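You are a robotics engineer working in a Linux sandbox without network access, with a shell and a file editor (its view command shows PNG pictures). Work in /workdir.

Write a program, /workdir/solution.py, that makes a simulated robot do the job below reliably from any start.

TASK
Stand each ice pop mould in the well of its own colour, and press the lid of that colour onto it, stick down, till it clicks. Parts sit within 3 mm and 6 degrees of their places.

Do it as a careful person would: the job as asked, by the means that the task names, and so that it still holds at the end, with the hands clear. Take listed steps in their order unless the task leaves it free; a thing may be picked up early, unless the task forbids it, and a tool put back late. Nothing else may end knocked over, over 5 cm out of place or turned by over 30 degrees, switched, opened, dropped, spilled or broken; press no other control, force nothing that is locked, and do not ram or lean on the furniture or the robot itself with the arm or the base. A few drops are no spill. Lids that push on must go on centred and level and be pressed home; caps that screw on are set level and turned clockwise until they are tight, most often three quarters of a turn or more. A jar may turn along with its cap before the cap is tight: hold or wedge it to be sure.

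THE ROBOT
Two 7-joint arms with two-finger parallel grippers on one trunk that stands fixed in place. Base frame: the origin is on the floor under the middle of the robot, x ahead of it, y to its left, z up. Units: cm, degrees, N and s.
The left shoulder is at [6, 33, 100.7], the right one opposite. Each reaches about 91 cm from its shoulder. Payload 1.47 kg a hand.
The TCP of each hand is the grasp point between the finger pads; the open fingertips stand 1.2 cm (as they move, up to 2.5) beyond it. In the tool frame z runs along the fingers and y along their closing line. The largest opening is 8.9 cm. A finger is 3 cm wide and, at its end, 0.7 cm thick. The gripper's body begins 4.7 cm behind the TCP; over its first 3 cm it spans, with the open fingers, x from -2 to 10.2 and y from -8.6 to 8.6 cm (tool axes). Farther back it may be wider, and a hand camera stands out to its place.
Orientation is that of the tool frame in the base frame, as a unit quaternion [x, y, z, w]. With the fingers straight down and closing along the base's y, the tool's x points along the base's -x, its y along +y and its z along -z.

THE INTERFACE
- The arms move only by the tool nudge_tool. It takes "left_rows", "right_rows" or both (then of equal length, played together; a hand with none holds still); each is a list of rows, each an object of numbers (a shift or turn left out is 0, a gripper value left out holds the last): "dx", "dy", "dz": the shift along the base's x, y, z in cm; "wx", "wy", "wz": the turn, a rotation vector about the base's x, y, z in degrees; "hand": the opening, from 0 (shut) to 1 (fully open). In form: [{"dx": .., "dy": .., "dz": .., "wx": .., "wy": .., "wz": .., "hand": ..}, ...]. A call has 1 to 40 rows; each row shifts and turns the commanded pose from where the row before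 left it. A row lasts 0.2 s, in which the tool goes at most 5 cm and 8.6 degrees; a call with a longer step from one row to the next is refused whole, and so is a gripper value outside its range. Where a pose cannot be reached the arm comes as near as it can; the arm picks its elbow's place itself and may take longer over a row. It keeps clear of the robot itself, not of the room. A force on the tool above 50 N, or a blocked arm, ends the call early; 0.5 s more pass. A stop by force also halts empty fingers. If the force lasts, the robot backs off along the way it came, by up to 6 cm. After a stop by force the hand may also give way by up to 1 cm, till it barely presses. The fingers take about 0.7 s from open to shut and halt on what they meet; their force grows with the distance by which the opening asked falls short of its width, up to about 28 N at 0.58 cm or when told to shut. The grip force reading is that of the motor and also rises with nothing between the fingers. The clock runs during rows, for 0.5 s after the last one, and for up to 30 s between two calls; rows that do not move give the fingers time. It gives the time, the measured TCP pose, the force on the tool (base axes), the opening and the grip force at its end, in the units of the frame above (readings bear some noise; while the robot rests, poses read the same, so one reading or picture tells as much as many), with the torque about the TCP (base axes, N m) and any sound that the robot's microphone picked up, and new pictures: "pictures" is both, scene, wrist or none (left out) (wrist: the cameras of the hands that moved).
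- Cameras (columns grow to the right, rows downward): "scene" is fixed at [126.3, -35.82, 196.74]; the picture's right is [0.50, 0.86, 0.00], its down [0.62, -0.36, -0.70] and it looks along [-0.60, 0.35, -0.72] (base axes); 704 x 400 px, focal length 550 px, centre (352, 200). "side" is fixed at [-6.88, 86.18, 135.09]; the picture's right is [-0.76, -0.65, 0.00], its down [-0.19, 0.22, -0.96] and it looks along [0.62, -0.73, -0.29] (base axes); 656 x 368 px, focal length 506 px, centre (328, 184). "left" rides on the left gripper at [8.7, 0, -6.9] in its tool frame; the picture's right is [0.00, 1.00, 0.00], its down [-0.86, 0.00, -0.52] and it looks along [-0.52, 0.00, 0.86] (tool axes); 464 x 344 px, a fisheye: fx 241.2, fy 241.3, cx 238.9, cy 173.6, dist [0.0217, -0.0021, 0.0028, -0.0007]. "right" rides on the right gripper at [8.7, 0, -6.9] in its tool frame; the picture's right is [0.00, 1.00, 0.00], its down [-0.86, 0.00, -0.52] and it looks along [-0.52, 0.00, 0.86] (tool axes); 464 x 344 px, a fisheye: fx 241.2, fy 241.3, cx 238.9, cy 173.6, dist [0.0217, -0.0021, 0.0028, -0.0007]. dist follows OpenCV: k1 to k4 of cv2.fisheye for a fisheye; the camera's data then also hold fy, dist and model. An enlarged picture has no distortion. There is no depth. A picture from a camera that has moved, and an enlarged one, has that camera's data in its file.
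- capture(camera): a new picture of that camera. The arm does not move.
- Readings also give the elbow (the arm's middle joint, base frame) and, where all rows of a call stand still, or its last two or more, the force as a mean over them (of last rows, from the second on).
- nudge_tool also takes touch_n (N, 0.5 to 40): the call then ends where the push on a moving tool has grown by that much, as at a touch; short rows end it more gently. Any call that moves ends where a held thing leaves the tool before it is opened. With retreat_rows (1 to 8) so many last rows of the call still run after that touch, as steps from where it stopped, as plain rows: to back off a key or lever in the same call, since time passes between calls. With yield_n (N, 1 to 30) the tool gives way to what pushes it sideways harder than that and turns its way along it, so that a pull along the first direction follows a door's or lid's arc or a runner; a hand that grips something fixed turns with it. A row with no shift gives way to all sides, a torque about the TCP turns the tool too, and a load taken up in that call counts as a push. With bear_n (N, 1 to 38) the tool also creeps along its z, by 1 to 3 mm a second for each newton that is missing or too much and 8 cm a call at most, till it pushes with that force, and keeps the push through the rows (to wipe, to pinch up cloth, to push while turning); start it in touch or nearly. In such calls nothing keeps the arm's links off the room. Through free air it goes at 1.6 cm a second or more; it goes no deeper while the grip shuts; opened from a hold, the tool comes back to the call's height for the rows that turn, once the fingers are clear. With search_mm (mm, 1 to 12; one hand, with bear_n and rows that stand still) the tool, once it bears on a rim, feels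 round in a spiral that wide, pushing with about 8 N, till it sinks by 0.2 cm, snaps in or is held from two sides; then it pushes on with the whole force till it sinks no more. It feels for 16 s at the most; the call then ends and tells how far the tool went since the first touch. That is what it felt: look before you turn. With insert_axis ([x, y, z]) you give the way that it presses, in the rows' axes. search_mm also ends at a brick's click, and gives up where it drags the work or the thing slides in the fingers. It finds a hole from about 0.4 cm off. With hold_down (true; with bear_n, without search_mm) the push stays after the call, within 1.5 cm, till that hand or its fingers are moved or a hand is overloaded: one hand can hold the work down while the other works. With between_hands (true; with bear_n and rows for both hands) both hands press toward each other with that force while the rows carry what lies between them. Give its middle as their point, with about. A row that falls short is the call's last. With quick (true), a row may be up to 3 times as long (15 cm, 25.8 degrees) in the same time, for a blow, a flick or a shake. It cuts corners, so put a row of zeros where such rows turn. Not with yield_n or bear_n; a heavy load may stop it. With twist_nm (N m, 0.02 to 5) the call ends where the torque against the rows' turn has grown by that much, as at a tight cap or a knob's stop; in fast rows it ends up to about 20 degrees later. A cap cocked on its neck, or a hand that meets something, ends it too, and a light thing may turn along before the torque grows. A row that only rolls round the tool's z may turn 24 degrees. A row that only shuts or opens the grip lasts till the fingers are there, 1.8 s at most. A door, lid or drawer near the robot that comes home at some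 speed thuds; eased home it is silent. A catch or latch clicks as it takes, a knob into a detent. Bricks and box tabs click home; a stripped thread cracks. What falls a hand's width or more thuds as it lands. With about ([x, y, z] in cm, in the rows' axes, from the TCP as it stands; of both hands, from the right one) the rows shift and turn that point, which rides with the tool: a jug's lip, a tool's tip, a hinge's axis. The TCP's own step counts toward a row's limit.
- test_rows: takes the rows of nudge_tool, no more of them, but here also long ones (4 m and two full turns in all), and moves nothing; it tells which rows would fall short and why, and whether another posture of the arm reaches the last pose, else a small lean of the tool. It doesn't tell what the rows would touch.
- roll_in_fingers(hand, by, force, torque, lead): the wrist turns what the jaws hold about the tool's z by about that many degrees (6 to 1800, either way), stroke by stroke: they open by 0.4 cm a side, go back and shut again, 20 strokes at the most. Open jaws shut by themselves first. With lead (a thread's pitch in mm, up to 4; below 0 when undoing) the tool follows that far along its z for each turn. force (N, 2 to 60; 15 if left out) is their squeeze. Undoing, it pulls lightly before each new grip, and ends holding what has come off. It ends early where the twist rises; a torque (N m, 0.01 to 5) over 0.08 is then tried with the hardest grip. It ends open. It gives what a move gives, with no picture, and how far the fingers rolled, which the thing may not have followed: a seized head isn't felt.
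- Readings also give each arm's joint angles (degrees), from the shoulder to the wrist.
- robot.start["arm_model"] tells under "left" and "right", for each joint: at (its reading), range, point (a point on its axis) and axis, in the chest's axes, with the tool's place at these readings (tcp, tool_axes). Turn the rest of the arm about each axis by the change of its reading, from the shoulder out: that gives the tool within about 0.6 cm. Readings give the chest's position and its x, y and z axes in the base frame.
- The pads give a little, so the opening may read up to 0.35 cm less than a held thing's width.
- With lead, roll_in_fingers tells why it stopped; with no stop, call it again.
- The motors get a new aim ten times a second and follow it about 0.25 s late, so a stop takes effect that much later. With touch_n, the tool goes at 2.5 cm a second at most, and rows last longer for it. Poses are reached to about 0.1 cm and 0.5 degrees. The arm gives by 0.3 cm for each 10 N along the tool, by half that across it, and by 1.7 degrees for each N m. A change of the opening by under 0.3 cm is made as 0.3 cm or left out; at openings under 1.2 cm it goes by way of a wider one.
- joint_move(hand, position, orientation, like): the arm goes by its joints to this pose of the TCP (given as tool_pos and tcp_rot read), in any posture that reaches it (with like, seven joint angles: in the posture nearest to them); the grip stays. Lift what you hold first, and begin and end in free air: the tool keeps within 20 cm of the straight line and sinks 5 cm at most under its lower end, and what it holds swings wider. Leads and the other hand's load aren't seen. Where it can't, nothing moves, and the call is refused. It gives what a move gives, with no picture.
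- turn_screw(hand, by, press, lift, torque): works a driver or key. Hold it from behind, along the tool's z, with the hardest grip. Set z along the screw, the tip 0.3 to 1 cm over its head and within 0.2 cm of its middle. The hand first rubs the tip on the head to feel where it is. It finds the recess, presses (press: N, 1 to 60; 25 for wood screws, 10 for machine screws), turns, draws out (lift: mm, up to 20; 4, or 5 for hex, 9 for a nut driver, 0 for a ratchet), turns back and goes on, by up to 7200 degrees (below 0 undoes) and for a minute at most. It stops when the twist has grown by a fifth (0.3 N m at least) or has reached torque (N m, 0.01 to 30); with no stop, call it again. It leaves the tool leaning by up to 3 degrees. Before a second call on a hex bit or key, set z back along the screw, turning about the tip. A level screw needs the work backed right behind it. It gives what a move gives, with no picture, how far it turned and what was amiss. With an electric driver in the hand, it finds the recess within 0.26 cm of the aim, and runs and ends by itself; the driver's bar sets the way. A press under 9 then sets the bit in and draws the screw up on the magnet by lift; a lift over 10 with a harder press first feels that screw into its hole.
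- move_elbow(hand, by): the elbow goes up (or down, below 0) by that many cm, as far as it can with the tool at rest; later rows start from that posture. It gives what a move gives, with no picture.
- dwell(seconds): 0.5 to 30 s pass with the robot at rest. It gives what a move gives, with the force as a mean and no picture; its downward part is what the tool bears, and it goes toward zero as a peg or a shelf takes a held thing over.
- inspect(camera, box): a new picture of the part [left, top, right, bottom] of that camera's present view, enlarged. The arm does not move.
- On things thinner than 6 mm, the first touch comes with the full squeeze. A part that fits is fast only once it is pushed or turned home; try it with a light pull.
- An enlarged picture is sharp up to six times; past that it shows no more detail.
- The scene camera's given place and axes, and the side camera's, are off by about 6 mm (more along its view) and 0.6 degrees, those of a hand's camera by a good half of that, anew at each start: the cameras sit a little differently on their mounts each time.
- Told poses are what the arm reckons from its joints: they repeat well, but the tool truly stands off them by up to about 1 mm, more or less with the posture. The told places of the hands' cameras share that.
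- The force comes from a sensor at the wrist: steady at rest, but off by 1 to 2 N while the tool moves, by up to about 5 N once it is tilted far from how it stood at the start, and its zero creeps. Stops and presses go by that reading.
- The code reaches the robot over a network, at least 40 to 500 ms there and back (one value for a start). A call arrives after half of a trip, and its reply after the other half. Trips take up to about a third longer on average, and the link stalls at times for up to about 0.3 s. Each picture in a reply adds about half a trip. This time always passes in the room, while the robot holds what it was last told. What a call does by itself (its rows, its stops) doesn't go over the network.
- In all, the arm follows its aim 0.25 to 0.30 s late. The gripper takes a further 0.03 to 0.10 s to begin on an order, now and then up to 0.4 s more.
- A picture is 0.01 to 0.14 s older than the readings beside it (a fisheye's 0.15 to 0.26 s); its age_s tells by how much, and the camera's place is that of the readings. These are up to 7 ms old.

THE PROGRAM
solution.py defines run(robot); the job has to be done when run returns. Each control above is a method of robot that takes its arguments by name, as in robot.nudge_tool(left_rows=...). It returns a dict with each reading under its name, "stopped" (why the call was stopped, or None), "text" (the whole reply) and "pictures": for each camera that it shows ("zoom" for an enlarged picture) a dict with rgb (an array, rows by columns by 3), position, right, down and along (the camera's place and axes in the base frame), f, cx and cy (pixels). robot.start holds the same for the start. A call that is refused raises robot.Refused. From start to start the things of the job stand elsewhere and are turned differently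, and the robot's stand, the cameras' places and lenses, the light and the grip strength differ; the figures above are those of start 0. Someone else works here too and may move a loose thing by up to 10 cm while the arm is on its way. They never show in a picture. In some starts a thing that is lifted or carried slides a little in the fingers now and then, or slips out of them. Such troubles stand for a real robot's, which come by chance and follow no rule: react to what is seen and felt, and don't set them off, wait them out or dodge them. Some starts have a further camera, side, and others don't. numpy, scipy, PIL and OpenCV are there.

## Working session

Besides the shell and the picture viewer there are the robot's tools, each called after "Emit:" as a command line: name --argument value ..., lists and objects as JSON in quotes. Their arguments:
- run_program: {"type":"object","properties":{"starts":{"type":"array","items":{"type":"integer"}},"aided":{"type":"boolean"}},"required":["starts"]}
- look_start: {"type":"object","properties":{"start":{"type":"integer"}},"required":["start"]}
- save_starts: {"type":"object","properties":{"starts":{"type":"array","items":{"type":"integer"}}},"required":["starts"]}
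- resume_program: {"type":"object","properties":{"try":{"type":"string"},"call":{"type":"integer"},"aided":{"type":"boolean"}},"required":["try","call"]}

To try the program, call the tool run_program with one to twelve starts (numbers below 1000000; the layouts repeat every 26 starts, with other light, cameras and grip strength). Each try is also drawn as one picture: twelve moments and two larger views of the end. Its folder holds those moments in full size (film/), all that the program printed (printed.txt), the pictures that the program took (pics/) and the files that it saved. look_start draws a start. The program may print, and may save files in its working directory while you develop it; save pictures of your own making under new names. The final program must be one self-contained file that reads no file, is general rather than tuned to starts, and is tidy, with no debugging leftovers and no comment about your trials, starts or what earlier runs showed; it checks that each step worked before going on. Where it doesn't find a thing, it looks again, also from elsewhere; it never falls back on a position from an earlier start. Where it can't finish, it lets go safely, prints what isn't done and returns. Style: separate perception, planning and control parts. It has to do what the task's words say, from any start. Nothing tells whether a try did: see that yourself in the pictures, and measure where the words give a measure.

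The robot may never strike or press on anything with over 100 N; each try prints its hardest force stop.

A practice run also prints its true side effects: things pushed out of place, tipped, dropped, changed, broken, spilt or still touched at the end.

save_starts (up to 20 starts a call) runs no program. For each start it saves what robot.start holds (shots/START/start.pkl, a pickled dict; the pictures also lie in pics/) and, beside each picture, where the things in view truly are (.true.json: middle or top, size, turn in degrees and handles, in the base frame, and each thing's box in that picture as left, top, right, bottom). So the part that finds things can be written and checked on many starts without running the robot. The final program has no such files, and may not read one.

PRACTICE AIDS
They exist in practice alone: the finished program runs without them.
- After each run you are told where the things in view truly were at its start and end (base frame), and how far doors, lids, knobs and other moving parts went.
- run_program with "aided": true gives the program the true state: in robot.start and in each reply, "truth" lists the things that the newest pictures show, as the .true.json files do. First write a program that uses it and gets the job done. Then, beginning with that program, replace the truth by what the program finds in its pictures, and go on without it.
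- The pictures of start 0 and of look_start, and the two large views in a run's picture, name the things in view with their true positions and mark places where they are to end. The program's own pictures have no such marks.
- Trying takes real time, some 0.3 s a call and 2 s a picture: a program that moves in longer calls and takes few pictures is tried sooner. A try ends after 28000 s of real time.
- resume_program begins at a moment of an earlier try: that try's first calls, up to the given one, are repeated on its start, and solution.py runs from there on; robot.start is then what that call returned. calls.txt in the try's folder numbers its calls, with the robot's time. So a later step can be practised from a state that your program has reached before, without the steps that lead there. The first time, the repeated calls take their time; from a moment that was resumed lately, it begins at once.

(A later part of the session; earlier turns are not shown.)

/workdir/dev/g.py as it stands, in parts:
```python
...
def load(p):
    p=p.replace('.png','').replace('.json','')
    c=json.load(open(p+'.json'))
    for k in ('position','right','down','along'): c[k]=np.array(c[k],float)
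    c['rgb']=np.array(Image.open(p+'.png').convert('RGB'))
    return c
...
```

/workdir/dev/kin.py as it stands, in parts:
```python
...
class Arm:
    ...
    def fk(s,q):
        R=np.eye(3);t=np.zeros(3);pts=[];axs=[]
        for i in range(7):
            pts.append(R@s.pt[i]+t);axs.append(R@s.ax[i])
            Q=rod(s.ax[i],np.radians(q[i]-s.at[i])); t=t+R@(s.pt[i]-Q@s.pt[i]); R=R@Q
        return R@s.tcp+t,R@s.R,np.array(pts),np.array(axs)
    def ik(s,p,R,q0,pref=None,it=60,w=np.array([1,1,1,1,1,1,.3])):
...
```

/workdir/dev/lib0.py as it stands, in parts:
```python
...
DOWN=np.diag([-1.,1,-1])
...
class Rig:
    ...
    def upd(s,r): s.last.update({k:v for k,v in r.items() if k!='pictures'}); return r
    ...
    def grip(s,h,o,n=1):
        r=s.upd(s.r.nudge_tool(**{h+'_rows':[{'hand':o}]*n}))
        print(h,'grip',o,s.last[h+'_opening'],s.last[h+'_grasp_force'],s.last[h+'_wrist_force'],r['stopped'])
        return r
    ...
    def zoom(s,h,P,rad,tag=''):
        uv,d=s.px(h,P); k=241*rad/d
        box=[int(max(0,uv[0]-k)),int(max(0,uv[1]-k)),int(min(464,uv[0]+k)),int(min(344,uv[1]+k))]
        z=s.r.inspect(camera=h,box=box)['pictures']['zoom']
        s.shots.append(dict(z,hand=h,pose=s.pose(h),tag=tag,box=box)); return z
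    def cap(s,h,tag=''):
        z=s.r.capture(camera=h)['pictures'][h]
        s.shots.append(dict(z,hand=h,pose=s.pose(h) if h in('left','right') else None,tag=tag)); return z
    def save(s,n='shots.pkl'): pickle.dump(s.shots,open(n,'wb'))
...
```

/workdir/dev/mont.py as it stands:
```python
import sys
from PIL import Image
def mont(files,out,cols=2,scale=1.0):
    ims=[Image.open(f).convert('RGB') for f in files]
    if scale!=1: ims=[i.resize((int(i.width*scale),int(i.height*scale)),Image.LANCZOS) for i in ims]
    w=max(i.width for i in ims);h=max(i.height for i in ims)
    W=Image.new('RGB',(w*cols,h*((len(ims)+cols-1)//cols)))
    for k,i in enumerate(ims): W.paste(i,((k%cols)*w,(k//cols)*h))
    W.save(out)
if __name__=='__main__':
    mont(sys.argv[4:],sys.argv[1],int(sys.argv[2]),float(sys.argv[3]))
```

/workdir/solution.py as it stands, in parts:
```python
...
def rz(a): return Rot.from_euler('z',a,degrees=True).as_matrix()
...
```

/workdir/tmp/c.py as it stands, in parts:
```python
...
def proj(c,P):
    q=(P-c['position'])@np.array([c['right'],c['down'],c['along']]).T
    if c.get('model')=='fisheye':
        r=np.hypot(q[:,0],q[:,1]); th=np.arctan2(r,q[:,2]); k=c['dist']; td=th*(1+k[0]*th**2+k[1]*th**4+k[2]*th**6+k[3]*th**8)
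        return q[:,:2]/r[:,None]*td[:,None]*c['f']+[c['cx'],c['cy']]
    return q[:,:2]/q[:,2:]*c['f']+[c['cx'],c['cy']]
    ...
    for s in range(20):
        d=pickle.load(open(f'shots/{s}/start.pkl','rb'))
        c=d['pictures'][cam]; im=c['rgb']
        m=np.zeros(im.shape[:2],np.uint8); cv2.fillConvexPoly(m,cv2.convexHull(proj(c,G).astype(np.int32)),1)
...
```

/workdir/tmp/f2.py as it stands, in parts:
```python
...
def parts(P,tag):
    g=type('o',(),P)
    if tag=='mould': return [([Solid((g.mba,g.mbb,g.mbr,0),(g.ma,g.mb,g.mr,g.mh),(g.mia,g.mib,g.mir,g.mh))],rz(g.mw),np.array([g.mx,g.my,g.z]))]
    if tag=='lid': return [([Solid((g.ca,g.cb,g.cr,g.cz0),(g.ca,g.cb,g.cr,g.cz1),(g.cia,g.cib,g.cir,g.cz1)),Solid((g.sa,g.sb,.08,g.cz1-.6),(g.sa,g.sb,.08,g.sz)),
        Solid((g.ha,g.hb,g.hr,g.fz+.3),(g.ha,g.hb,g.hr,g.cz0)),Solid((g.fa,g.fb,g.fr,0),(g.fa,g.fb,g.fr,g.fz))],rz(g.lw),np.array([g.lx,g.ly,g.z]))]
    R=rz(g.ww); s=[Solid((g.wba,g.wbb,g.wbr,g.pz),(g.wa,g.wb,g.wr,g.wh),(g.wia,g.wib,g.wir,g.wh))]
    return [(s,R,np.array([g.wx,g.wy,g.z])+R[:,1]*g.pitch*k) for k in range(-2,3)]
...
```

View /workdir/tmp/m.png

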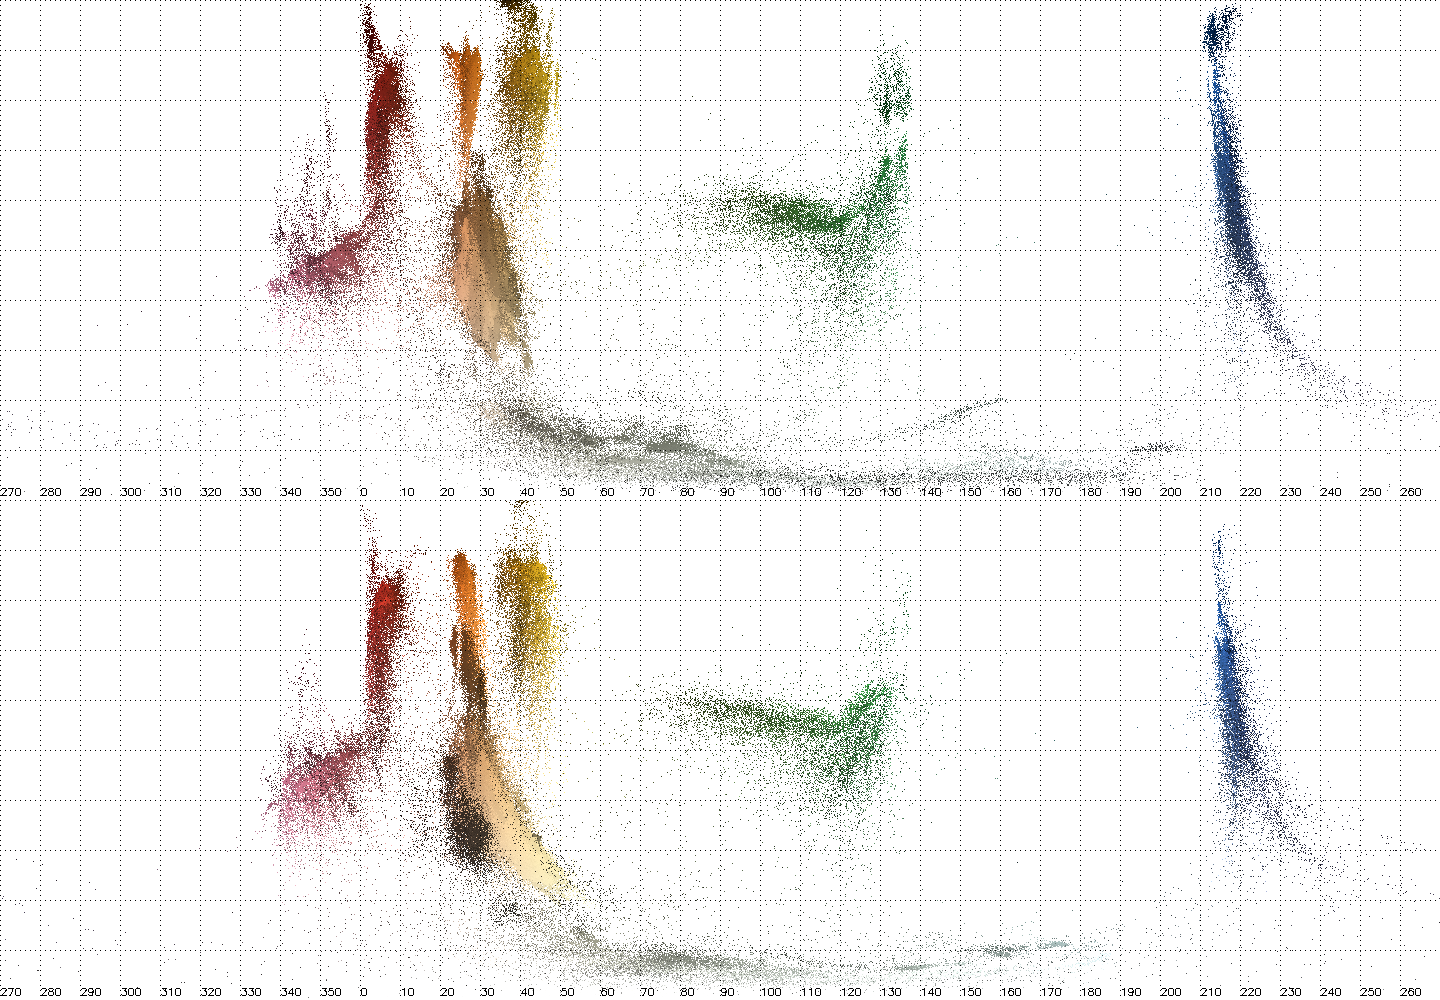

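```bash
cd /workdir; mkdir -p src; cat > src/a_geometry.py <<'E'
"""Stand five ice pop moulds in their wells and press their lids on.

The lids stand on their handles, so each is taken by its stick with one hand and
passed to the other, which holds the handle and brings it stick down.

Units are cm, degrees and N. Poses are 4 x 4 matrices in the robot's base frame.
"""
import itertools

import cv2
import numpy as np
from scipy.spatial.transform import Rotation


# =============================================================================
# Geometry
# =============================================================================

def shift(x=0.0, y=0.0, z=0.0):
    pose = np.eye(4)
    pose[:3, 3] = x, y, z
    return pose


def turn(x=0.0, y=0.0, z=0.0):
    """Pose turned by a rotation vector."""
    pose = np.eye(4)
    pose[:3, :3] = cv2.Rodrigues(np.radians([x, y, z]))[0]
    return pose


def nudged(pose, step):
    """The pose shifted by step[:3] and turned by step[3:], in its own axes."""
    return pose @ shift(*step[:3]) @ turn(*step[3:])


def inverse(pose):
    result = np.eye(4)
    result[:3, :3] = pose[:3, :3].T
    result[:3, 3] = -pose[:3, :3].T @ pose[:3, 3]
    return result


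def apply(pose, points):
    return np.asarray(points, float) @ pose[:3, :3].T + pose[:3, 3]


def step_between(start, end):
    """Shift and rotation vector from one pose to another, in the base's axes."""
    rotation = Rotation.from_matrix(end[:3, :3] @ start[:3, :3].T)
    return np.r_[end[:3, 3] - start[:3, 3], rotation.as_rotvec(degrees=True)]


def gap_between(start, end):
    """Distance and angle between two poses."""
    step = step_between(start, end)
    return np.linalg.norm(step[:3]), np.linalg.norm(step[3:])


def heading(pose):
    return np.degrees(np.arctan2(pose[1, 0], pose[0, 0]))


def wrapped(angle, period=360.0):
    return (angle + period / 2) % period - period / 2


def unit(vectors):
    return vectors / np.maximum(np.linalg.norm(vectors, axis=-1, keepdims=True), 1e-9)


class Solid:
    """Convex body between two rounded rectangles (half length, half width, radius, z).

    `mouth` is the outline of an opening in its upper face.
    """
    ANGLES = np.concatenate([np.linspace(0, 90, 7) + 90 * k for k in range(4)])
    COUNT = len(ANGLES)

    def __init__(self, lower, upper, mouth=None):
        self.lower, self.upper = self.ring(*lower), self.ring(*upper)
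        self.mouth = None if mouth is None else self.ring(*mouth, upper[3])
        self.corners = np.r_[self.lower, self.upper]
        self.centre = self.corners.mean(0)
        around = np.roll(self.lower + self.upper, -1, 0) - self.lower - self.upper
        sides = unit(np.cross(around, self.upper - self.lower))
        self.normals = np.r_[sides, [[0, 0, -1], [0, 0, 1]]]
        self.offsets = np.r_[(sides * self.lower).sum(1), -lower[3], upper[3]]

    @classmethod
    def ring(cls, length, width, radius, z):
        angles = np.radians(cls.ANGLES)
        x = np.repeat([1, -1, -1, 1], cls.COUNT // 4) * (length - radius)
        y = np.repeat([1, 1, -1, -1], cls.COUNT // 4) * (width - radius)
        return np.c_[x + radius * np.cos(angles), y + radius * np.sin(angles), np.full(cls.COUNT, z)]

    def depth(self, points):
        """How far the points lie inside the body (below zero: outside)."""
        return (self.offsets - points @ self.normals.T).min(-1)

    def hides(self, points, eye, margin=0.0):
        """Whether the body, grown by the margin, stands between the points and the eye."""
        outside = points @ self.normals.T - self.offsets - margin
        rate = (eye - points) @ self.normals.T
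        crossing = -outside / np.where(np.abs(rate) < 1e-9, 1e-9, rate)
        enters = np.where(rate < 0, crossing, -np.inf).max(1)
        leaves = np.where(rate >= 0, crossing, np.inf).min(1)
        return np.maximum(enters, 0.002) < np.minimum(leaves, 1.0)

    def edges(self, eye):
        """Segments (start, end, kind) that show from the eye: see OUTLINE, RIM and MOUTH."""
        facing = self.normals @ eye > self.offsets
        sides, bottom, top = facing[:-2], facing[-2], facing[-1]
        lower_next, upper_next = np.roll(self.lower, -1, 0), np.roll(self.upper, -1, 0)
        groups = [(self.lower, lower_next, sides != bottom, OUTLINE),
                  (self.upper, upper_next, sides != top, OUTLINE),
                  (lower_next, upper_next, sides != np.roll(sides, -1), OUTLINE)]
        if self.mouth is not None and top:
            groups += [(self.upper, upper_next, sides, RIM),
                       (self.mouth, np.roll(self.mouth, -1, 0), np.ones_like(sides), MOUTH)]
        return (np.concatenate([start[shown] for start, _, shown, _ in groups]),
                np.concatenate([end[shown] for _, end, shown, _ in groups]),
                np.concatenate([np.full(shown.sum(), kind) for _, _, shown, kind in groups]))


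OUTLINE, RIM, MOUTH = range(3)  # against the background; outer and inner edge of a rim


def prism(length, width, radius, bottom, top, mouth=None):
    return Solid((length, width, radius, bottom), (length, width, radius, top), mouth)


# =============================================================================
# The parts. Each has x along its length and z from its closed to its open end.
# =============================================================================

COLOURS = ("pink", "blue", "green", "yellow", "red")  # as the wells follow each other
TABLE_HEIGHT = 90.0
PLATE_HEIGHT, WELL_HEIGHT, WELL_PITCH = 0.8, 4.05, 4.4
MOULD_HEIGHT, MOULD_WIDTH = 8.5, 2.74
HANDLE_WIDTH, CAP_BACK, CAP_LIP, LID_HEIGHT, STICK_WIDTH = 2.1, 3.25, 4.2, 9.75, 0.37

SHAPES = {
    "well": [prism(2.49, 1.595, 1.39, PLATE_HEIGHT, WELL_HEIGHT, (2.33, 1.41, 1.22))],
    "mould": [Solid((1.96, 1.06, 0.79, 0.0), (2.265, 1.37, 1.165, MOULD_HEIGHT), (2.0, 1.1, 0.9))],
    "lid": [prism(2.635, 1.74, 1.555, CAP_BACK, CAP_LIP, (2.42, 1.54, 1.36)),
            prism(0.63, STICK_WIDTH / 2, 0.08, CAP_BACK + 0.3, LID_HEIGHT),
            prism(1.5, 0.75, 0.6, 0.4, CAP_BACK),
            prism(1.8, HANDLE_WIDTH / 2, 0.9, 0.0, 0.4)],
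}


class Piece:
    """A coloured part at a pose within a body; a body is a list of pieces."""

    def __init__(self, kind, colour, pose=np.eye(4)):
        self.kind, self.colour, self.pose = kind, colour, pose
        self.solids = SHAPES[kind]

    def moved(self, pose):
        return Piece(self.kind, self.colour, pose @ self.pose)

    def corners(self):
        return apply(self.pose, np.concatenate([solid.corners for solid in self.solids]))


def placed(body, pose):
    return [piece.moved(pose) for piece in body]


def well_pose(colour):
    """Pose of a well in the rack's frame."""
    return shift(y=(COLOURS.index(colour) - 2) * WELL_PITCH)


WELLS = [Piece("well", colour, well_pose(colour)) for colour in COLOURS]
E
cat > src/b_views.py <<'E'


# =============================================================================
# Perception: pictures
# =============================================================================

WOOD, PALE, DARK = 5, 6, 7  # labels of pixels that have none of the parts' colours


def label_colours(rgb):
    """For each pixel the index of its part colour, or WOOD, PALE or DARK."""
    smooth = cv2.GaussianBlur(rgb.astype(np.float32) / 255, (0, 0), 0.7)
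    hue, strength, value = cv2.split(cv2.cvtColor(smooth, cv2.COLOR_RGB2HSV))
    hue = np.where(hue > 290, hue - 360, hue)
    red = (hue > -4) & (hue < 16) & (strength > 0.55)
    tests = [(hue < 9) & (hue > -45) & (strength > 0.2) & ~red,
             (hue > 195) & (hue < 255) & (strength > 0.27),
             (hue > 66) & (hue < 160) & (strength > 0.3),
             (hue > 33) & (hue < 60) & (strength > np.clip(0.62 - (hue - 36) * 0.016, 0.42, 0.68)),
             red]
    labels = np.where(strength < 0.22, PALE, WOOD).astype(np.uint8)
    labels[value < 0.22] = DARK
    for index, test in enumerate(tests):
        labels[test & (value > 0.13)] = index
    return labels


class View:
    """A picture with its camera. `mount` corrects the camera's told pose."""

    def __init__(self, picture, mount=np.eye(4)):
        self.rgb = np.asarray(picture["rgb"])
        self.size = np.array(self.rgb.shape[1::-1])
        axes = np.array([picture["right"], picture["down"], picture["along"]], float).T
        self.told = shift(*picture["position"])
        self.told[:3, :3] = Rotation.from_matrix(axes).as_matrix()
        self.pose = self.told @ mount
        self.focal = np.array([picture["f"], picture.get("fy", picture["f"])], float)
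        self.centre = np.array([picture["cx"], picture["cy"]], float) - 0.5
        self.fisheye = picture["dist"] if picture.get("model") == "fisheye" else None
        self.labels = label_colours(self.rgb)
        self.screens = []  # (solid, pose) of the robot's own parts that block the view

    @property
    def eye(self):
        return self.pose[:3, 3]

    def project(self, points, pose=None):
        local = apply(inverse(self.pose if pose is None else pose), points)
        if self.fisheye is None:
            flat = local[..., :2] / np.maximum(local[..., 2:], 0.1)
        else:
            radius = np.maximum(np.linalg.norm(local[..., :2], axis=-1, keepdims=True), 1e-9)
            angle = np.arctan2(radius, local[..., 2:])
            bend = 1 + sum(k * angle ** (2 * n + 2) for n, k in enumerate(self.fisheye))
            flat = local[..., :2] / radius * angle * bend
        return flat * self.focal + self.centre

    def contains(self, pixels, border=0.0):
        return ((pixels >= border) & (pixels <= self.size - 1 - border)).all(-1)

    def pixels_per_cm(self, point):
        return self.focal[0] / np.linalg.norm(point - self.eye)

    def silhouette(self, pieces, grow=0):
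        """Mask of the pixels that the pieces cover."""
        mask = np.zeros(self.labels.shape, np.uint8)
        for piece in pieces:
            for outline in self.outlines(piece):
                cv2.fillConvexPoly(mask, outline, 1, shift=3)
        if grow:
            mask = cv2.dilate(mask, np.ones((2 * grow + 1, 2 * grow + 1), np.uint8))
        return mask > 0

    def outlines(self, piece):
        """The convex outline of each of the piece's solids, in eighths of a pixel."""
        pixels = np.clip(self.project(piece.corners()), -4000, 4000)
        return [cv2.convexHull(np.round(8 * corners).astype(np.int32))
                for corners in np.split(pixels, len(piece.solids))]


# =============================================================================
# Perception: finding a body on the table by its silhouette
# =============================================================================

class Search:
    """Finds bodies in some views; pixels of the `known` pieces count for nothing."""
    CELL = 0.5
    XS, YS, ZS = np.arange(38, 90, CELL), np.arange(-55, 56, CELL), np.arange(0.5, 13, 1.0)

    def __init__(self, views, table, known=()):
        self.views, self.table = views, table
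        self.labels = [view.labels.copy() for view in views]
        self.explain(known)
        grid = np.stack(np.meshgrid(self.XS, self.YS, table + self.ZS, indexing="ij"), -1)
        self.cells = []
        for view in views:
            pixels = np.round(view.project(grid))
            seen = view.contains(pixels)
            self.cells.append((seen, pixels[seen].astype(int).T))

    def explain(self, pieces):
        for view, labels in zip(self.views, self.labels):
            for piece in pieces:
                covered = view.silhouette([piece], grow=int(0.25 * view.pixels_per_cm(piece.pose[:3, 3])))
                labels[covered & (labels == COLOURS.index(piece.colour))] = DARK

    @staticmethod
    def votes(piece):
        """What each label says for the piece being there."""
        table = np.array([-0.25] * len(COLOURS) + [-1.0, -0.2 if piece.kind == "well" else -0.8, -0.1])
        table[COLOURS.index(piece.colour)] = 1.0
        return table.astype(np.float32)

    def candidates(self, body, rest, headings, count):
        """The best poses on a grid, judged by points within the body."""
        fields, samples = [], []
        for piece in placed(body, rest):
            field = np.zeros((len(self.XS), len(self.YS), len(self.ZS)), np.float32)
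            for labels, (seen, (u, v)) in zip(self.labels, self.cells):
                field[seen] += self.votes(piece)[labels[v, u]]
            fields.append(np.moveaxis(field, 2, 0).copy())
            samples.append(apply(piece.pose, np.concatenate(
                [solid.centre + 0.75 * (solid.corners[::5] - solid.centre) for solid in piece.solids]
                + [[solid.centre for solid in piece.solids]])))
        scores = np.zeros((len(headings), len(self.XS), len(self.YS)), np.float32)
        for score, angle in zip(scores, headings):
            for field, points in zip(fields, samples):
                for x, y, z in apply(turn(z=angle), points):
                    layer = field[int(np.clip(z, 0, len(self.ZS) - 1))]
                    score += np.roll(layer, (-round(x / self.CELL), -round(y / self.CELL)), (0, 1))
        poses = []
        for _ in range(count):
            k, i, j = np.unravel_index(scores.argmax(), scores.shape)
            if scores[k, i, j] <= 0:
                break
            poses.append(shift(self.XS[i], self.YS[j], self.table) @ turn(z=headings[k]))
            scores[:, max(i - 6, 0):i + 7, max(j - 6, 0):j + 7] = 0
        return poses

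    def cover(self, pieces):
        """Area (cm2) that speaks for the pieces less that against them, and their whole area."""
        score = area = 0.0
        for view, labels in zip(self.views, self.labels):
            for piece in pieces:
                outlines = view.outlines(piece)
                corners = np.concatenate(outlines)[:, 0] // 8
                low, high = np.maximum(corners.min(0), 0), np.minimum(corners.max(0) + 2, view.size)
                if (high <= low).any():
                    continue
                mask = np.zeros((high - low)[::-1], np.uint8)
                for outline in outlines:
                    cv2.fillConvexPoly(mask, outline - 8 * low.astype(np.int32), 1, shift=3)
                counts = np.bincount(labels[low[1]:high[1], low[0]:high[0]][mask > 0], minlength=DARK + 1)
                scale = view.pixels_per_cm(piece.pose[:3, 3]) ** -2
                score += scale * counts @ self.votes(piece)
                area += scale * counts[:DARK].sum()
        return score, area

    def polish(self, body, pose):
        """Slide and turn the body on the table until its silhouette fits best."""
        best = self.cover(placed(body, pose))[0]
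        reach = max(np.linalg.norm(piece.corners()[:, :2], axis=1).max() for piece in body)
        for size in (0.6, 0.3, 0.12):
            steps = np.diag([size, size, 0, 0, 0, np.degrees(size / reach)])[[0, 1, 5]]
            for _ in range(10):
                before = best
                for step in np.r_[steps, -steps]:
                    trial = nudged(pose, step)
                    score = self.cover(placed(body, trial))[0]
                    if score > best:
                        best, pose = score, trial
                if best == before:
                    break
        return pose

    def find(self, body, rest=np.eye(4), sweep=180):
        """Pose, score and share of agreement of the best match of the body resting as `rest`."""
        resting, best = placed(body, rest), (None, 0.0, 0.0)
        for pose in self.candidates(body, rest, np.arange(0, sweep, 12.0), 3):
            turned = [pose @ turn(z=angle) for angle in np.arange(0, sweep, 20)]
            pose = self.polish(resting, max(turned, key=lambda trial: self.cover(placed(resting, trial))[0]))
            score, area = self.cover(placed(resting, pose))
            if score > best[1]:
                best = pose @ rest, score, score / area
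        return best
E
cat > tmp/s.py <<'E'
exec(open('src/a_geometry.py').read()+open('src/b_views.py').read())
import pickle,time
from PIL import Image
np.set_printoptions(suppress=True,precision=1,linewidth=150)
L={};ims=[]
for s in range(20):
    t=time.time()
    d=pickle.load(open(f'shots/{s}/start.pkl','rb'))
    views=[View(d['pictures'][k]) for k in('scene','right','left')]
    S=Search(views,90.)
    r=S.find(WELLS,sweep=360); P=placed(WELLS,r[0]); S.explain(P); o={'rack':r}
    for kind in('mould','lid'):
        for c in COLOURS:
            r=S.find([Piece(kind,c)]); o[kind,c]=r; p=Piece(kind,c,r[0]); P.append(p); S.explain([p])
    L[s]={k:v[0] for k,v in o.items()}
    print(s,' '.join('%.0f,%.0f,%.0f(%.0f)'%(v[0][0,3],v[0][1,3],wrapped(heading(v[0]),180),v[2]*10) for v in o.values()),'%.1fs'%(time.time()-t))
    im=views[0].rgb.copy()
    for p in P:
        for ol in views[0].outlines(p): cv2.polylines(im,[ol],True,(0,255,255),1,shift=3)
    ims.append(im)
pickle.dump(L,open('tmp/layouts.pkl','wb'))
E
python3 tmp/s.py
```

```text
0 52,6,-6(4) 60,35,15(5) 64,20,45(4) 64,13,-87(6) 51,34,-65(6) 52,23,-9(6) 58,-28,-15(6) 54,-18,-11(4) 66,-18,-7(6) 51,-10,6(8) 63,-8,-16(6) 1.6s
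1 46,-12,21(5) 44,-46,27(4) 44,6,-60(6) 54,15,-46(8) 53,-29,-8(4) 61,6,48(7) 62,-8,-78(3) 55,-37,-21(4) 63,-36,-21(6) 54,24,46(4) 62,-20,15(5) 0.8s
2 64,4,-58(2) 73,41,-23(4) 56,31,-40(5) 64,33,-83(6) 56,24,77(7) 50,38,-52(5) 54,-17,-9(6) 63,-19,1(4) 72,-18,3(5) 55,-9,16(6) 65,-9,-10(4) 1.0s
3 56,7,-9(5) 66,33,85(6) 56,24,4(5) 71,6,3(6) 64,23,-9(7) 63,41,-80(4) 55,-18,-20(6) 54,-9,-2(5) 72,-9,2(2) 67,-3,6(5) 64,-9,8(6) 1.1s
4 52,1,-17(4) 51,31,63(4) 58,21,8(5) 69,-6,-27(4) 70,22,1(7) 65,6,39(6) 60,-39,-52(6) 59,-28,-15(2) 66,-25,-17(5) 54,-20,-5(5) 64,-18,12(5) 0.9s
5 58,-17,88(4) 55,-7,-48(5) 63,-2,-63(5) 51,4,68(6) 56,14,31(7) 67,11,40(6) 52,-48,-24(4) 48,-34,-7(2) 60,-42,-12(4) 52,-24,-1(5) 59,-31,12(5) 1.0s
6 53,4,26(5) 50,19,16(8) 69,6,46(5) 68,15,-88(7) 48,25,55(6) 65,25,47(6) 49,-42,-42(6) 54,-30,-36(4) 66,-27,-6(6) 56,-22,-42(6) 64,-18,-17(5) 1.0s
7 56,-12,-11(5) 56,15,-40(8) 66,-14,24(4) 72,4,41(6) 64,11,-69(7) 62,4,21(6) 54,-44,-48(7) 57,-35,-9(4) 70,-40,-9(6) 54,-28,-17(7) 65,-31,22(5) 1.0s
8 63,-2,-39(2) 58,18,42(3) 72,20,72(3) 65,15,-56(6) 64,23,86(6) 56,25,24(7) 55,-32,-32(4) 54,-21,52(3) 66,-31,56(4) 61,-19,-5(5) 73,-23,-12(4) 0.9s
9 68,-2,-17(1) 66,35,26(3) 60,18,64(4) 58,34,47(4) 56,26,-56(5) 67,27,44(5) 54,-31,-54(2) 53,-22,-11(1) 62,-24,-2(2) 53,-15,9(3) 53,-8,14(4) 1.0s
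10 58,-2,-61(4) 44,15,48(8) 51,22,33(4) 68,20,-89(6) 58,30,55(5) 59,18,-49(7) 51,-32,-57(6) 50,-23,-21(6) 63,-28,-10(7) 58,-15,39(7) 67,-15,-10(5) 0.9s
11 64,-14,-42(3) 60,12,-47(4) 63,18,60(5) 58,4,-40(5) 63,-30,4(3) 54,16,72(5) 59,-47,10(5) 55,-34,-2(4) 62,-40,-14(5) 72,8,-29(3) 70,-30,-1(2) 0.7s
12 63,-9,-89(4) 57,11,36(7) 66,14,12(6) 58,1,-74(6) 60,25,5(8) 55,33,79(6) 59,-36,-34(5) 62,-25,-6(3) 68,-33,-12(4) 57,-18,-20(8) 65,-18,6(5) 0.6s
13 63,-1,-54(4) 68,15,-32(6) 68,23,-48(4) 60,26,8(7) 60,16,83(8) 52,37,-52(6) 55,-28,-3(6) 56,-21,8(4) 64,-26,32(6) 55,-16,-2(7) 63,-18,2(5) 0.7s
14 48,-12,-9(4) 44,9,-87(6) 55,16,87(4) 61,-4,-89(4) 58,6,79(8) 50,8,72(8) 45,-47,-15(6) 50,-37,-16(3) 58,-42,-2(5) 47,-31,-17(5) 58,-24,17(4) 0.7s
15 55,-1,38(2) 48,22,-52(4) 60,17,-18(3) 40,-2,-56(5) 57,29,-26(5) 40,13,-80(5) 47,-38,-39(4) 44,-26,-39(3) 64,-26,-24(4) 46,-18,-7(3) 53,-21,-21(2) 0.7s
16 48,-12,5(4) 59,-17,-69(5) 59,-2,34(5) 61,5,47(6) 59,-9,32(5) 44,14,64(6) 54,-48,1(6) 43,-37,-9(5) 57,-41,-25(7) 45,-30,15(7) 57,-30,18(5) 0.7s
17 57,-9,2(3) 65,9,20(8) 57,23,69(4) 65,-22,45(5) 73,17,40(8) 68,1,6(6) 56,-31,64(3) 65,-31,39(1) 66,-38,58(5) 56,-24,24(6) 72,-30,48(5) 1.1s
18 54,4,6(4) 49,29,-54(7) 56,30,-81(5) 46,16,75(7) 48,37,77(7) 66,19,8(6) 64,-28,-45(2) 49,-22,-81(3) 62,-18,-45(5) 52,-14,12(6) 64,-10,2(5) 0.8s
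19 68,-8,81(4) 77,6,-45(5) 63,22,-52(3) 71,28,6(6) 64,14,81(7) 64,29,-8(7) 62,-35,-82(6) 62,-26,53(5) 76,-25,8(5) 62,-20,23(7) 70,-17,48(5) 1.1s
```

```bash
cd /workdir
cat > tmp/k.py <<'E'
import sys; sys.path.insert(0,'dev')
from kin import *; from lib0 import *
np.set_printoptions(suppress=True,precision=1,linewidth=150)
st=pickle.load(open('shots/0/start.pkl','rb'))
A={h:Arm(st,h) for h in('left','right')}
rng=np.random.default_rng(0)
for h,p,z in [('left',[52,3,110],[0,-1,0]),('right',[52,-3,110],[0,1,0])]:
    x=np.array([0,0,1.]); R0=np.c_[x,np.cross(z,x),z]
    for roll in (0,90,180,-90):
        sols=[]
        for j5 in(-90,90):
          for j7 in(-120,0,120):
            q0=[0,0,0,90,j5,90,j7]
            q,e=A[h].ik(np.array(p),R0@rz(roll),q0,q0,w=np.array([0,0,1,0,0,0,0]))
            if e<.01 and not any(np.abs(q-s).max()<5 for s in sols): sols.append(q)
        for q in sols: print(h,roll,q,A[h].fk(q)[2][3],A[h].fk(q)[2][5])
print(A['left'].fk(np.zeros(7)));print(A['right'].fk(np.zeros(7)))
S=[s for s in pickle.load(open('runs/005_start0/shots.pkl','rb'))]
np.set_printoptions(precision=3)
for s in S[::2]:
    p,R=s['pose']; print(s['hand'],(s['position']-p)@R,s['along']@R,s['right']@R)
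E
python3 tmp/k.py
```

```text
left 0 [   7.6    6.3    0.   121.1   94.6   83.9 -127.6] [ 14.3  31.9 129.3] [ 46.   27.7 114.6]
left 90 [  7.6   6.3   0.  121.1  94.6  83.9 142.4] [ 14.3  31.9 129.3] [ 46.   27.7 114.6]
left 180 [  7.6   6.3   0.  121.1  94.6  83.9  52.4] [ 14.3  31.9 129.3] [ 46.   27.7 114.6]
left -90 [  7.7   6.3  -0.  121.1  94.6  84.  -37.6] [ 14.3  31.9 129.3] [ 46.   27.7 114.6]
right 0 [118.1 -83.4 -80.  128.    2.6  23.2 -80.4] [ 24.2 -56.1 105. ] [ 44.5 -27.7 108.7]
right 0 [   7.6    6.2    0.   121.1   94.6   84.  -127.6] [ 14.3 -31.9 129.3] [ 46.  -27.7 114.6]
right 90 [  7.6   6.2   0.  121.2  94.6  84.  -37.6] [ 14.3 -31.9 129.3] [ 46.  -27.7 114.6]
right 180 [   5.8   34.9   -0.    96.2  -86.1  -85.6 -131.3] [ 27.  -30.8 121.7] [ 57.7 -27.7 105. ]
right 180 [  7.6   6.2  -0.  121.2  94.6  84.   52.4] [ 14.3 -31.9 129.3] [ 46.  -27.7 114.6]
right -90 [  7.6   6.2   0.  121.2  94.6  84.  142.4] [ 14.3 -31.9 129.3] [ 46.  -27.7 114.6]
(array([ -4.1,  33. , 188.9]), array([[-1.,  0., -0.],
       [-0., -1., -0.],
       [-0., -0.,  1.]]), array([[  6. ,  33. , 100.7],
       [  6. ,  33. , 100.7],
       [  6. ,  33. , 130. ],
       [ 11.2,  33. , 130. ],
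       [  3.5,  33. , 164.3],
       [  3.5,  33. , 164.3],
       [ -4.1,  33. , 173.9]]), array([[ 0.,  0., -1.],
       [-0.,  1.,  0.],
       [ 0.,  0., -1.],
       [-0.,  1.,  0.],
       [ 0.,  0., -1.],
       [-0.,  1.,  0.],
       [ 0.,  0., -1.]]))
(array([ -4.1, -33. , 188.9]), array([[-1.,  0.,  0.],
       [-0., -1.,  0.],
       [ 0.,  0.,  1.]]), array([[  6. , -33. , 100.7],
       [  6. , -33. , 100.7],
       [  6. , -33. , 130. ],
       [ 11.3, -33. , 130. ],
       [  3.5, -33. , 164.2],
       [  3.5, -33. , 164.2],
       [ -4.1, -33. , 173.9]]), array([[ 0.,  0.,  1.],
       [-0.,  1.,  0.],
       [-0.,  0.,  1.],
       [-0.,  1., -0.],
       [-0., -0.,  1.],
       [-0.,  1.,  0.],
       [ 0.,  0.,  1.]]))
right [ 8.749  0.025 -6.967] [-0.518 -0.001  0.856] [-0.     1.     0.001]
right [ 8.711  0.034 -6.936] [-0.517 -0.002  0.856] [-0.002  1.     0.001]
right [ 8.698 -0.018 -6.972] [-0.518 -0.001  0.855] [-0.001  1.     0.001]
right [ 8.65  -0.023 -6.914] [-0.517 -0.     0.856] [-0.002  1.    -0.001]
right [ 8.722  0.041 -6.91 ] [-0.517 -0.003  0.856] [-0.005  1.     0.001]
right [ 8.672  0.055 -6.929] [-0.516 -0.003  0.857] [-0.002  1.     0.002]
left [ 8.623  0.033 -6.918] [-0.519 -0.001  0.855] [-0.001  1.     0.   ]
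left [ 8.759  0.053 -6.893] [-0.518  0.001  0.856] [ 0.002  1.    -0.   ]
left [ 8.661  0.088 -6.955] [-0.518 -0.001  0.856] [-0.001  1.     0.001]
left [ 8.719  0.057 -6.9  ] [-0.517  0.001  0.856] [ 0.001  1.    -0.001]
```

```bash
cd /workdir; cat >> dev/lib0.py <<'E'
    def jm(s,h,p,R,like):
        t=s.last['time']
        try: r=s.upd(s.r.joint_move(hand=h,position=list(map(float,p)),orientation=list(map(float,Rot.from_matrix(R).as_quat())),like=list(map(float,like))))
        except s.r.Refused as e: print('REFUSED',e); return
        p1,R1=s.pose(h)
        print(h,'jm',np.round(p,2),'err',(p1-p).round(2),np.round(Rot.from_matrix(R1@R.T).as_rotvec(degrees=True),2),r['stopped'],s.last[h+'_joint angles'],s.last[h+'_wrist_force'],'%.1fs'%(s.last['time']-t))
        return r
def side(sg,roll=0):
    x=np.array([0,0,1.]); z=np.array([0,sg,0.]); return np.c_[x,np.cross(z,x),z]@rz(roll)
E
cat > tmp/e.py <<'E'
def run(robot):
    g=Rig(robot)
    r=g.jm('right',[52,-8,112],side(1),[7.6,6.2,0.,121.1,94.6,84.,-127.6]); print(r['text'])
    g.jm('left',[52,8,112],side(-1),[7.6,6.2,0.,121.1,94.6,84.,-127.6])
    g.cap('right','own'); g.cap('left','own')
    # left gripper seen from below/side by the right camera
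    g.jm('right',[50,2,116],DOWN@rz(0) if 0 else rz(90)@DOWN,[30,10,0,80,0,80,120])
    g.jm('left',[52,14,104],side(-1,180),[7.6,6.2,0.,121.1,94.6,84.,52])
    for o in (1,.35,.05):
        g.grip('left',o); g.grip('right',1); g.zoom('right',[52,17,104],9,'gr%g'%o)
    g.jm('left',[52,14,104],side(-1,-90),[7.6,6.2,0.,121.1,94.6,84.,-37])
    g.grip('left',.35);g.zoom('right',[52,17,104],9,'grs')
    g.cap('scene');g.cap('side')
    for o in (.35,0):
        g.grip('right',o); g.cap('right','own%g'%o)
    g.save()
E
cat dev/lib0.py tmp/e.py > solution.py
```

```text
(no output)
```

Emit:
run_program --starts '[9]'

```text
start 9: the program ran to its end; ended at 35 s after 24 calls; force stops 0; side effects: none; picture: runs/006_start9/film.png
truly, at the start (base frame, cm): 
truly, at the end (base frame, cm): 
right jm [ 52  -8 112] err [ 0.01 -0.03  0.  ] [0. 0. 0.] None [14.1, 4.1, -14.1, 120.9, 90.7, 90.6, -124.9] [0.0, -0.1, 0.6] 2.9s
time: 2.9
left_tool_pos: [37.44, 11.52, 118.67]
left_tcp_rot: [0.0, 1.0, 0.0, 0.0]
left_wrist_force: [0.2, 0.1, 0.0]
left_wrist_torque: [-0.03, 0.03, 0.01]
left_opening: 8.88
left_grasp_force: 0.0
left_joint angles: [47.5, -14.7, -10.5, 95.4, -2.7, 98.9, -143.0]
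left_elbow: [5.11, 35.4, 130.41]
right_tool_pos: [52.01, -8.03, 112.0]
right_tcp_rot: [0.5, 0.5, 0.5, -0.5]
right_wrist_force: [0.0, -0.1, 0.6]
right_wrist_torque: [-0.1, -0.02, -0.01]
right_opening: 8.88
right_grasp_force: 0.0
right_joint angles: [14.1, 4.1, -14.1, 120.9, 90.7, 90.6, -124.9]
right_elbow: [13.3, -32.51, 129.6]
chest position: [-0.0, 0.01, 100.71]
chest axes: [[1.0, 0.0, -0.0001], [0.0, 1.0, 0.0], [0.0001, 0.0, 1.0]]
left jm [ 52   8 112] err [ 0.06  0.04 -0.02] [0.   0.   0.23] None [12.3, 4.1, -12.3, 120.9, 90.8, 90.4, -125.0] [-0.4, -0.5, 0.6] 2.9s
right jm [ 50   2 116] err [-0.02 -0.02  0.  ] [-0.08  0.08  0.  ] None [38.9, 25.3, -0.6, 50.7, 0.2, 104.1, 128.4] [0.0, 0.6, 0.6] 6.9s
left jm [ 52  14 104] err [-0.05 -0.02  0.  ] [ 0. -0.  0.] None [-0.4, 12.3, -8.1, 122.9, 85.3, 97.0, 44.6] [-0.4, -0.2, 0.7] 4.3s
left grip 1 8.88 0.2 [-0.4, -0.2, 0.6] None
right grip 1 8.88 0.1 [-0.3, -0.3, 0.3] None
left grip 0.35 3.08 0.1 [-0.5, -0.2, 0.7] None
right grip 1 8.88 0.1 [-0.2, -0.3, 0.4] None
left grip 0.05 0.36 0.1 [-0.5, -0.2, 0.6] None
right grip 1 8.88 0.1 [-0.3, -0.1, 0.4] None
left jm [ 52  14 104] err [0.01 0.   0.  ] [-0.16  0.   -0.  ] None [-1.8, 12.5, -6.6, 122.7, 85.2, 96.9, -45.5] [-0.6, -0.4, 0.5] 3.2s
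left grip 0.35 3.08 0.0 [-0.6, -0.3, 0.5] None
right grip 0.35 3.16 0.0 [-0.3, -0.2, 0.3] None
right grip 0 0.0 22.9 [-0.2, -0.1, 0.3] None
```

```bash
cd /workdir; python3 dev/mont.py tmp/m.png 3 1.0 $(ls runs/006_start9/pics/*.png | grep -v /000_)
```

```text
(no output)
```

View /workdir/tmp/m.png

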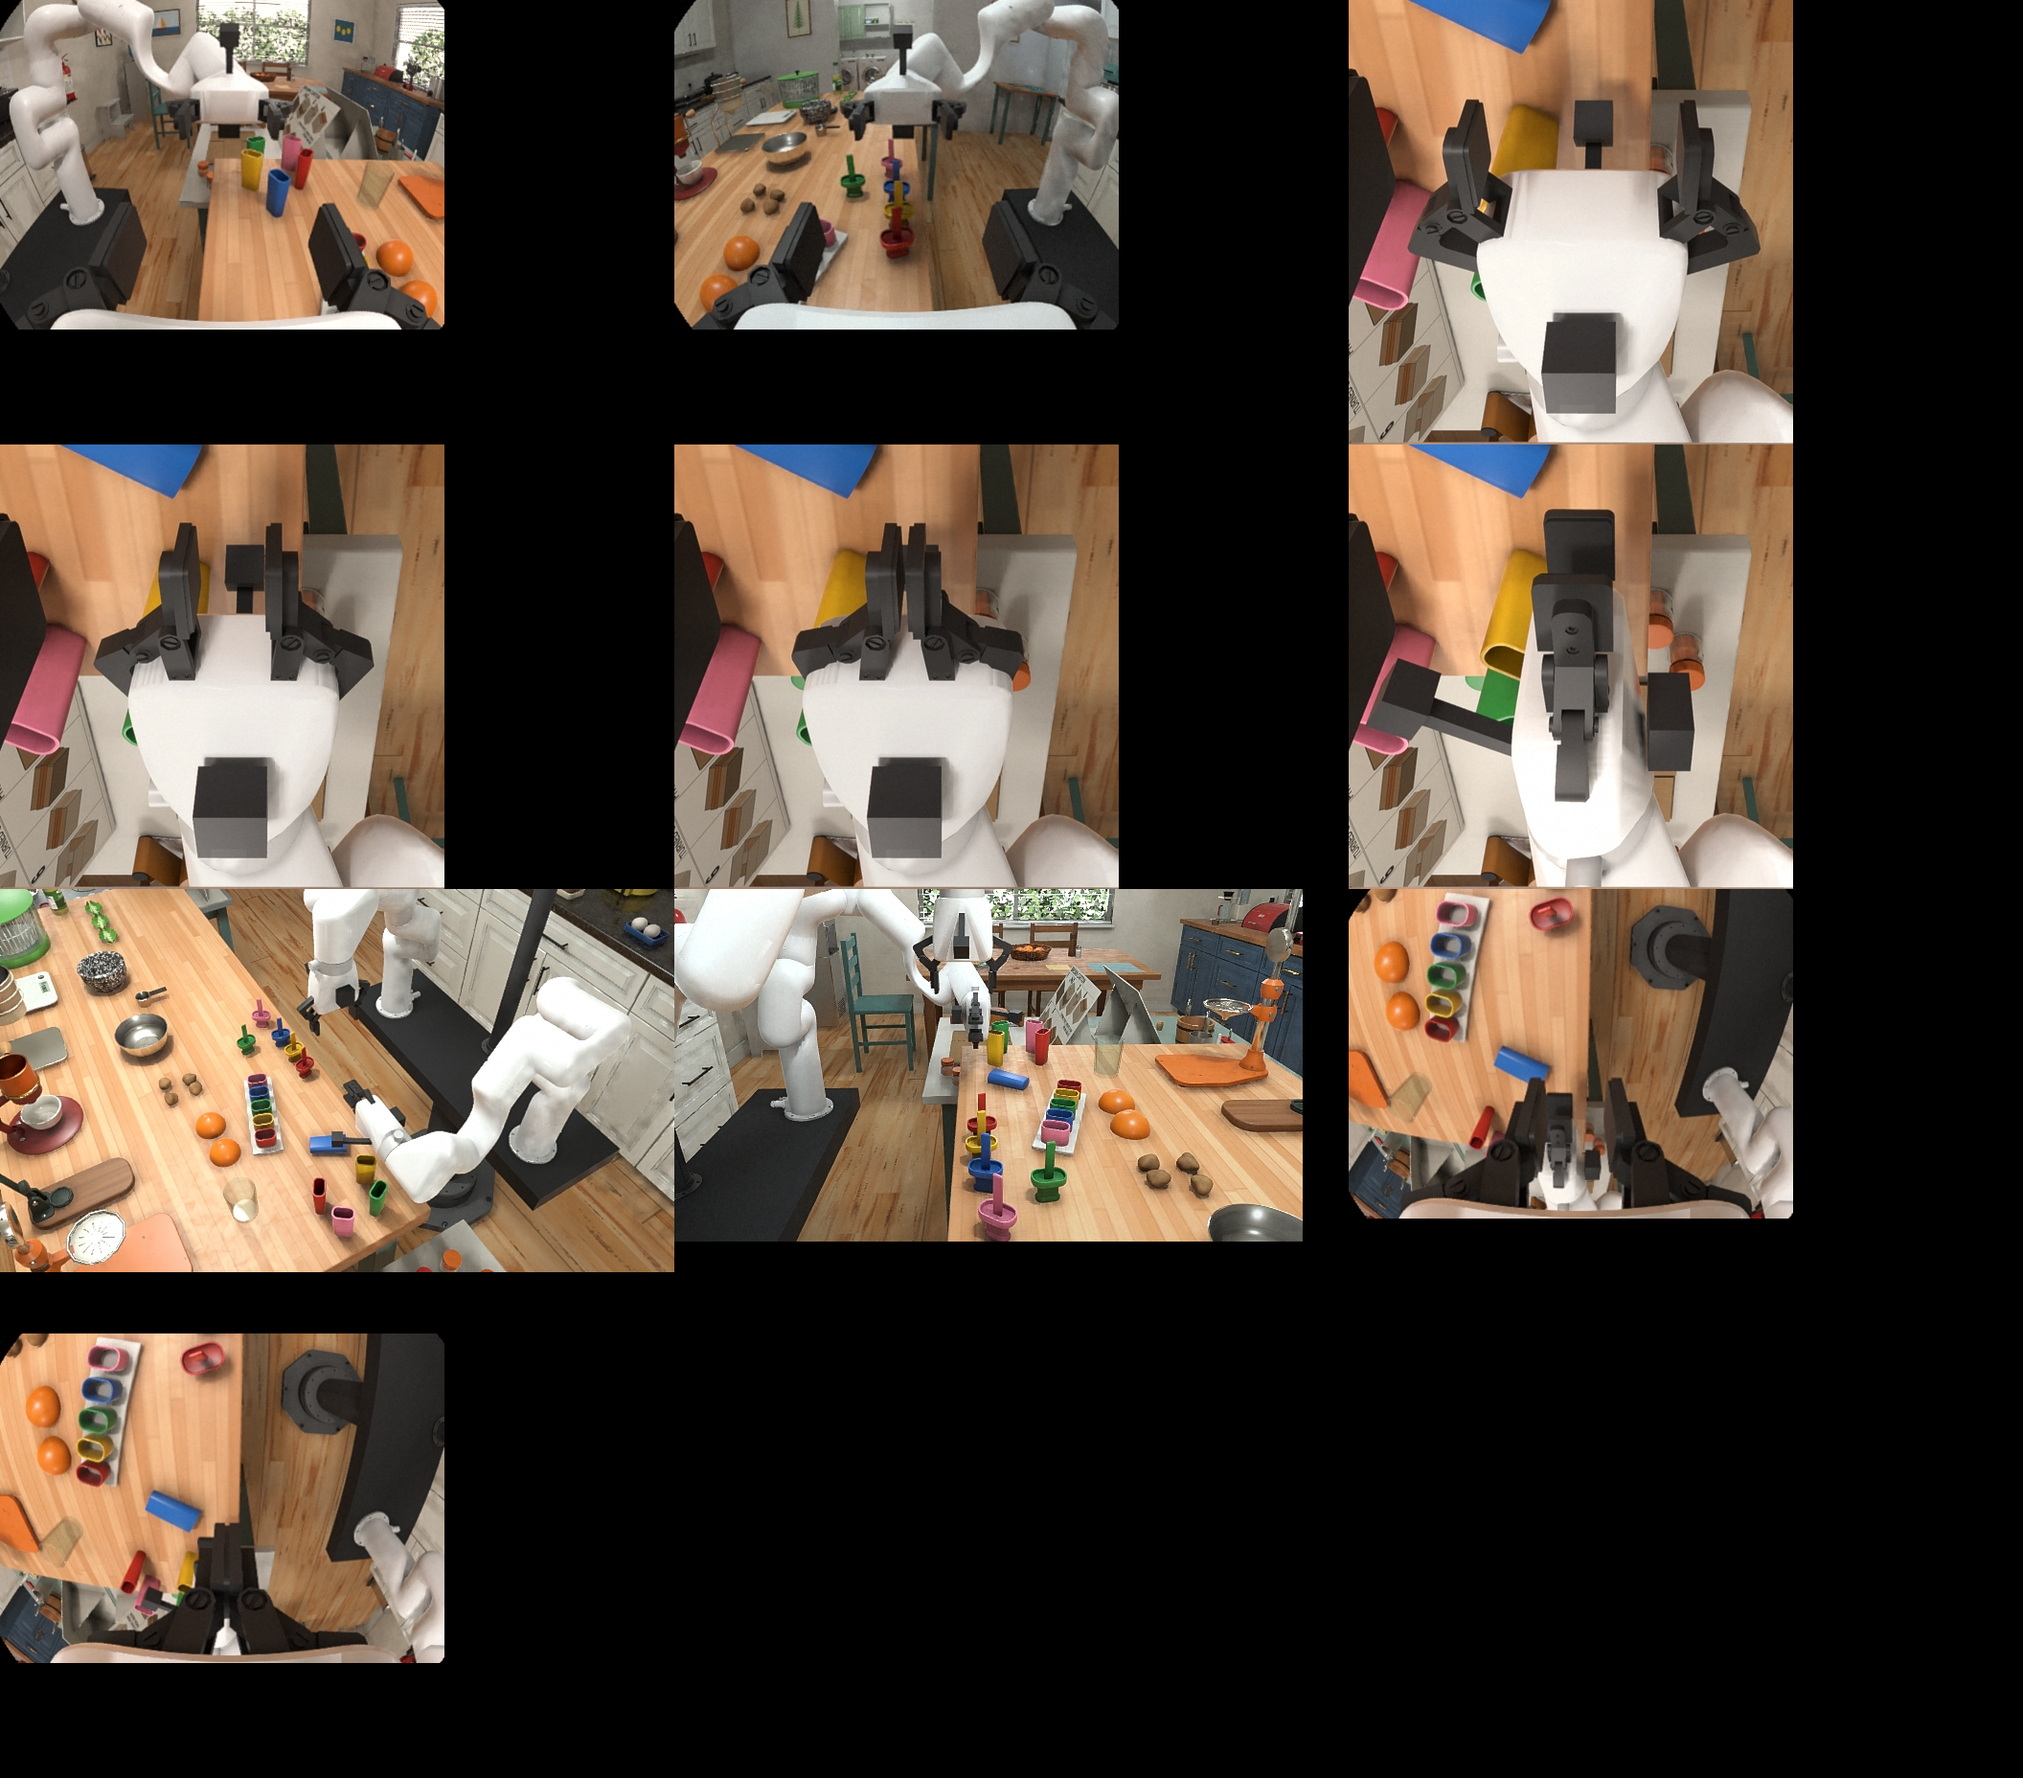

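```bash
cd /workdir; cat > tmp/gr.py <<'E'
exec(open('src/a_geometry.py').read()+open('src/b_views.py').read()+open('dev/lib0.py').read())
from PIL import Image
S={s['tag']:s for s in pickle.load(open('runs/006_start9/shots.pkl','rb'))}
out=[]
for tag,roll,pl in(('gr0.35',180,0),('grs',-90,1)):
    v=View(S[tag]); T=shift(52,14,104); T[:3,:3]=side(-1,roll)
    # rectify onto tool plane
    a,z=np.meshgrid(np.arange(-11,11,1/40),np.arange(4,-16,-1/40))
    P=np.stack([0*a-1.5,a,z],-1) if pl==0 else np.stack([a,0*a,z],-1)
    uv=v.project(apply(T,P)).astype(np.float32)
    im=cv2.remap(v.rgb,uv[...,0],uv[...,1],cv2.INTER_CUBIC); im=(255*(im/255)**.6).astype(np.uint8)
    for k in range(-11,11): im[::4,(k+11)*40]=(0,255,255); cv2.putText(im,str(k),((k+11)*40,12),0,.4,(255,0,0))
    for k in range(4,-16,-1): im[(4-k)*40,::4]=(0,255,255); cv2.putText(im,str(k),(0,(4-k)*40+4),0,.4,(255,0,0))
    out.append(im); print(apply(inverse(T),v.eye))
Image.fromarray(np.hstack(out)).save('tmp/m.png')
E
python3 tmp/gr.py
```

```text
[-18.95  -2.    20.63]
[-2.   18.96 20.63]
```

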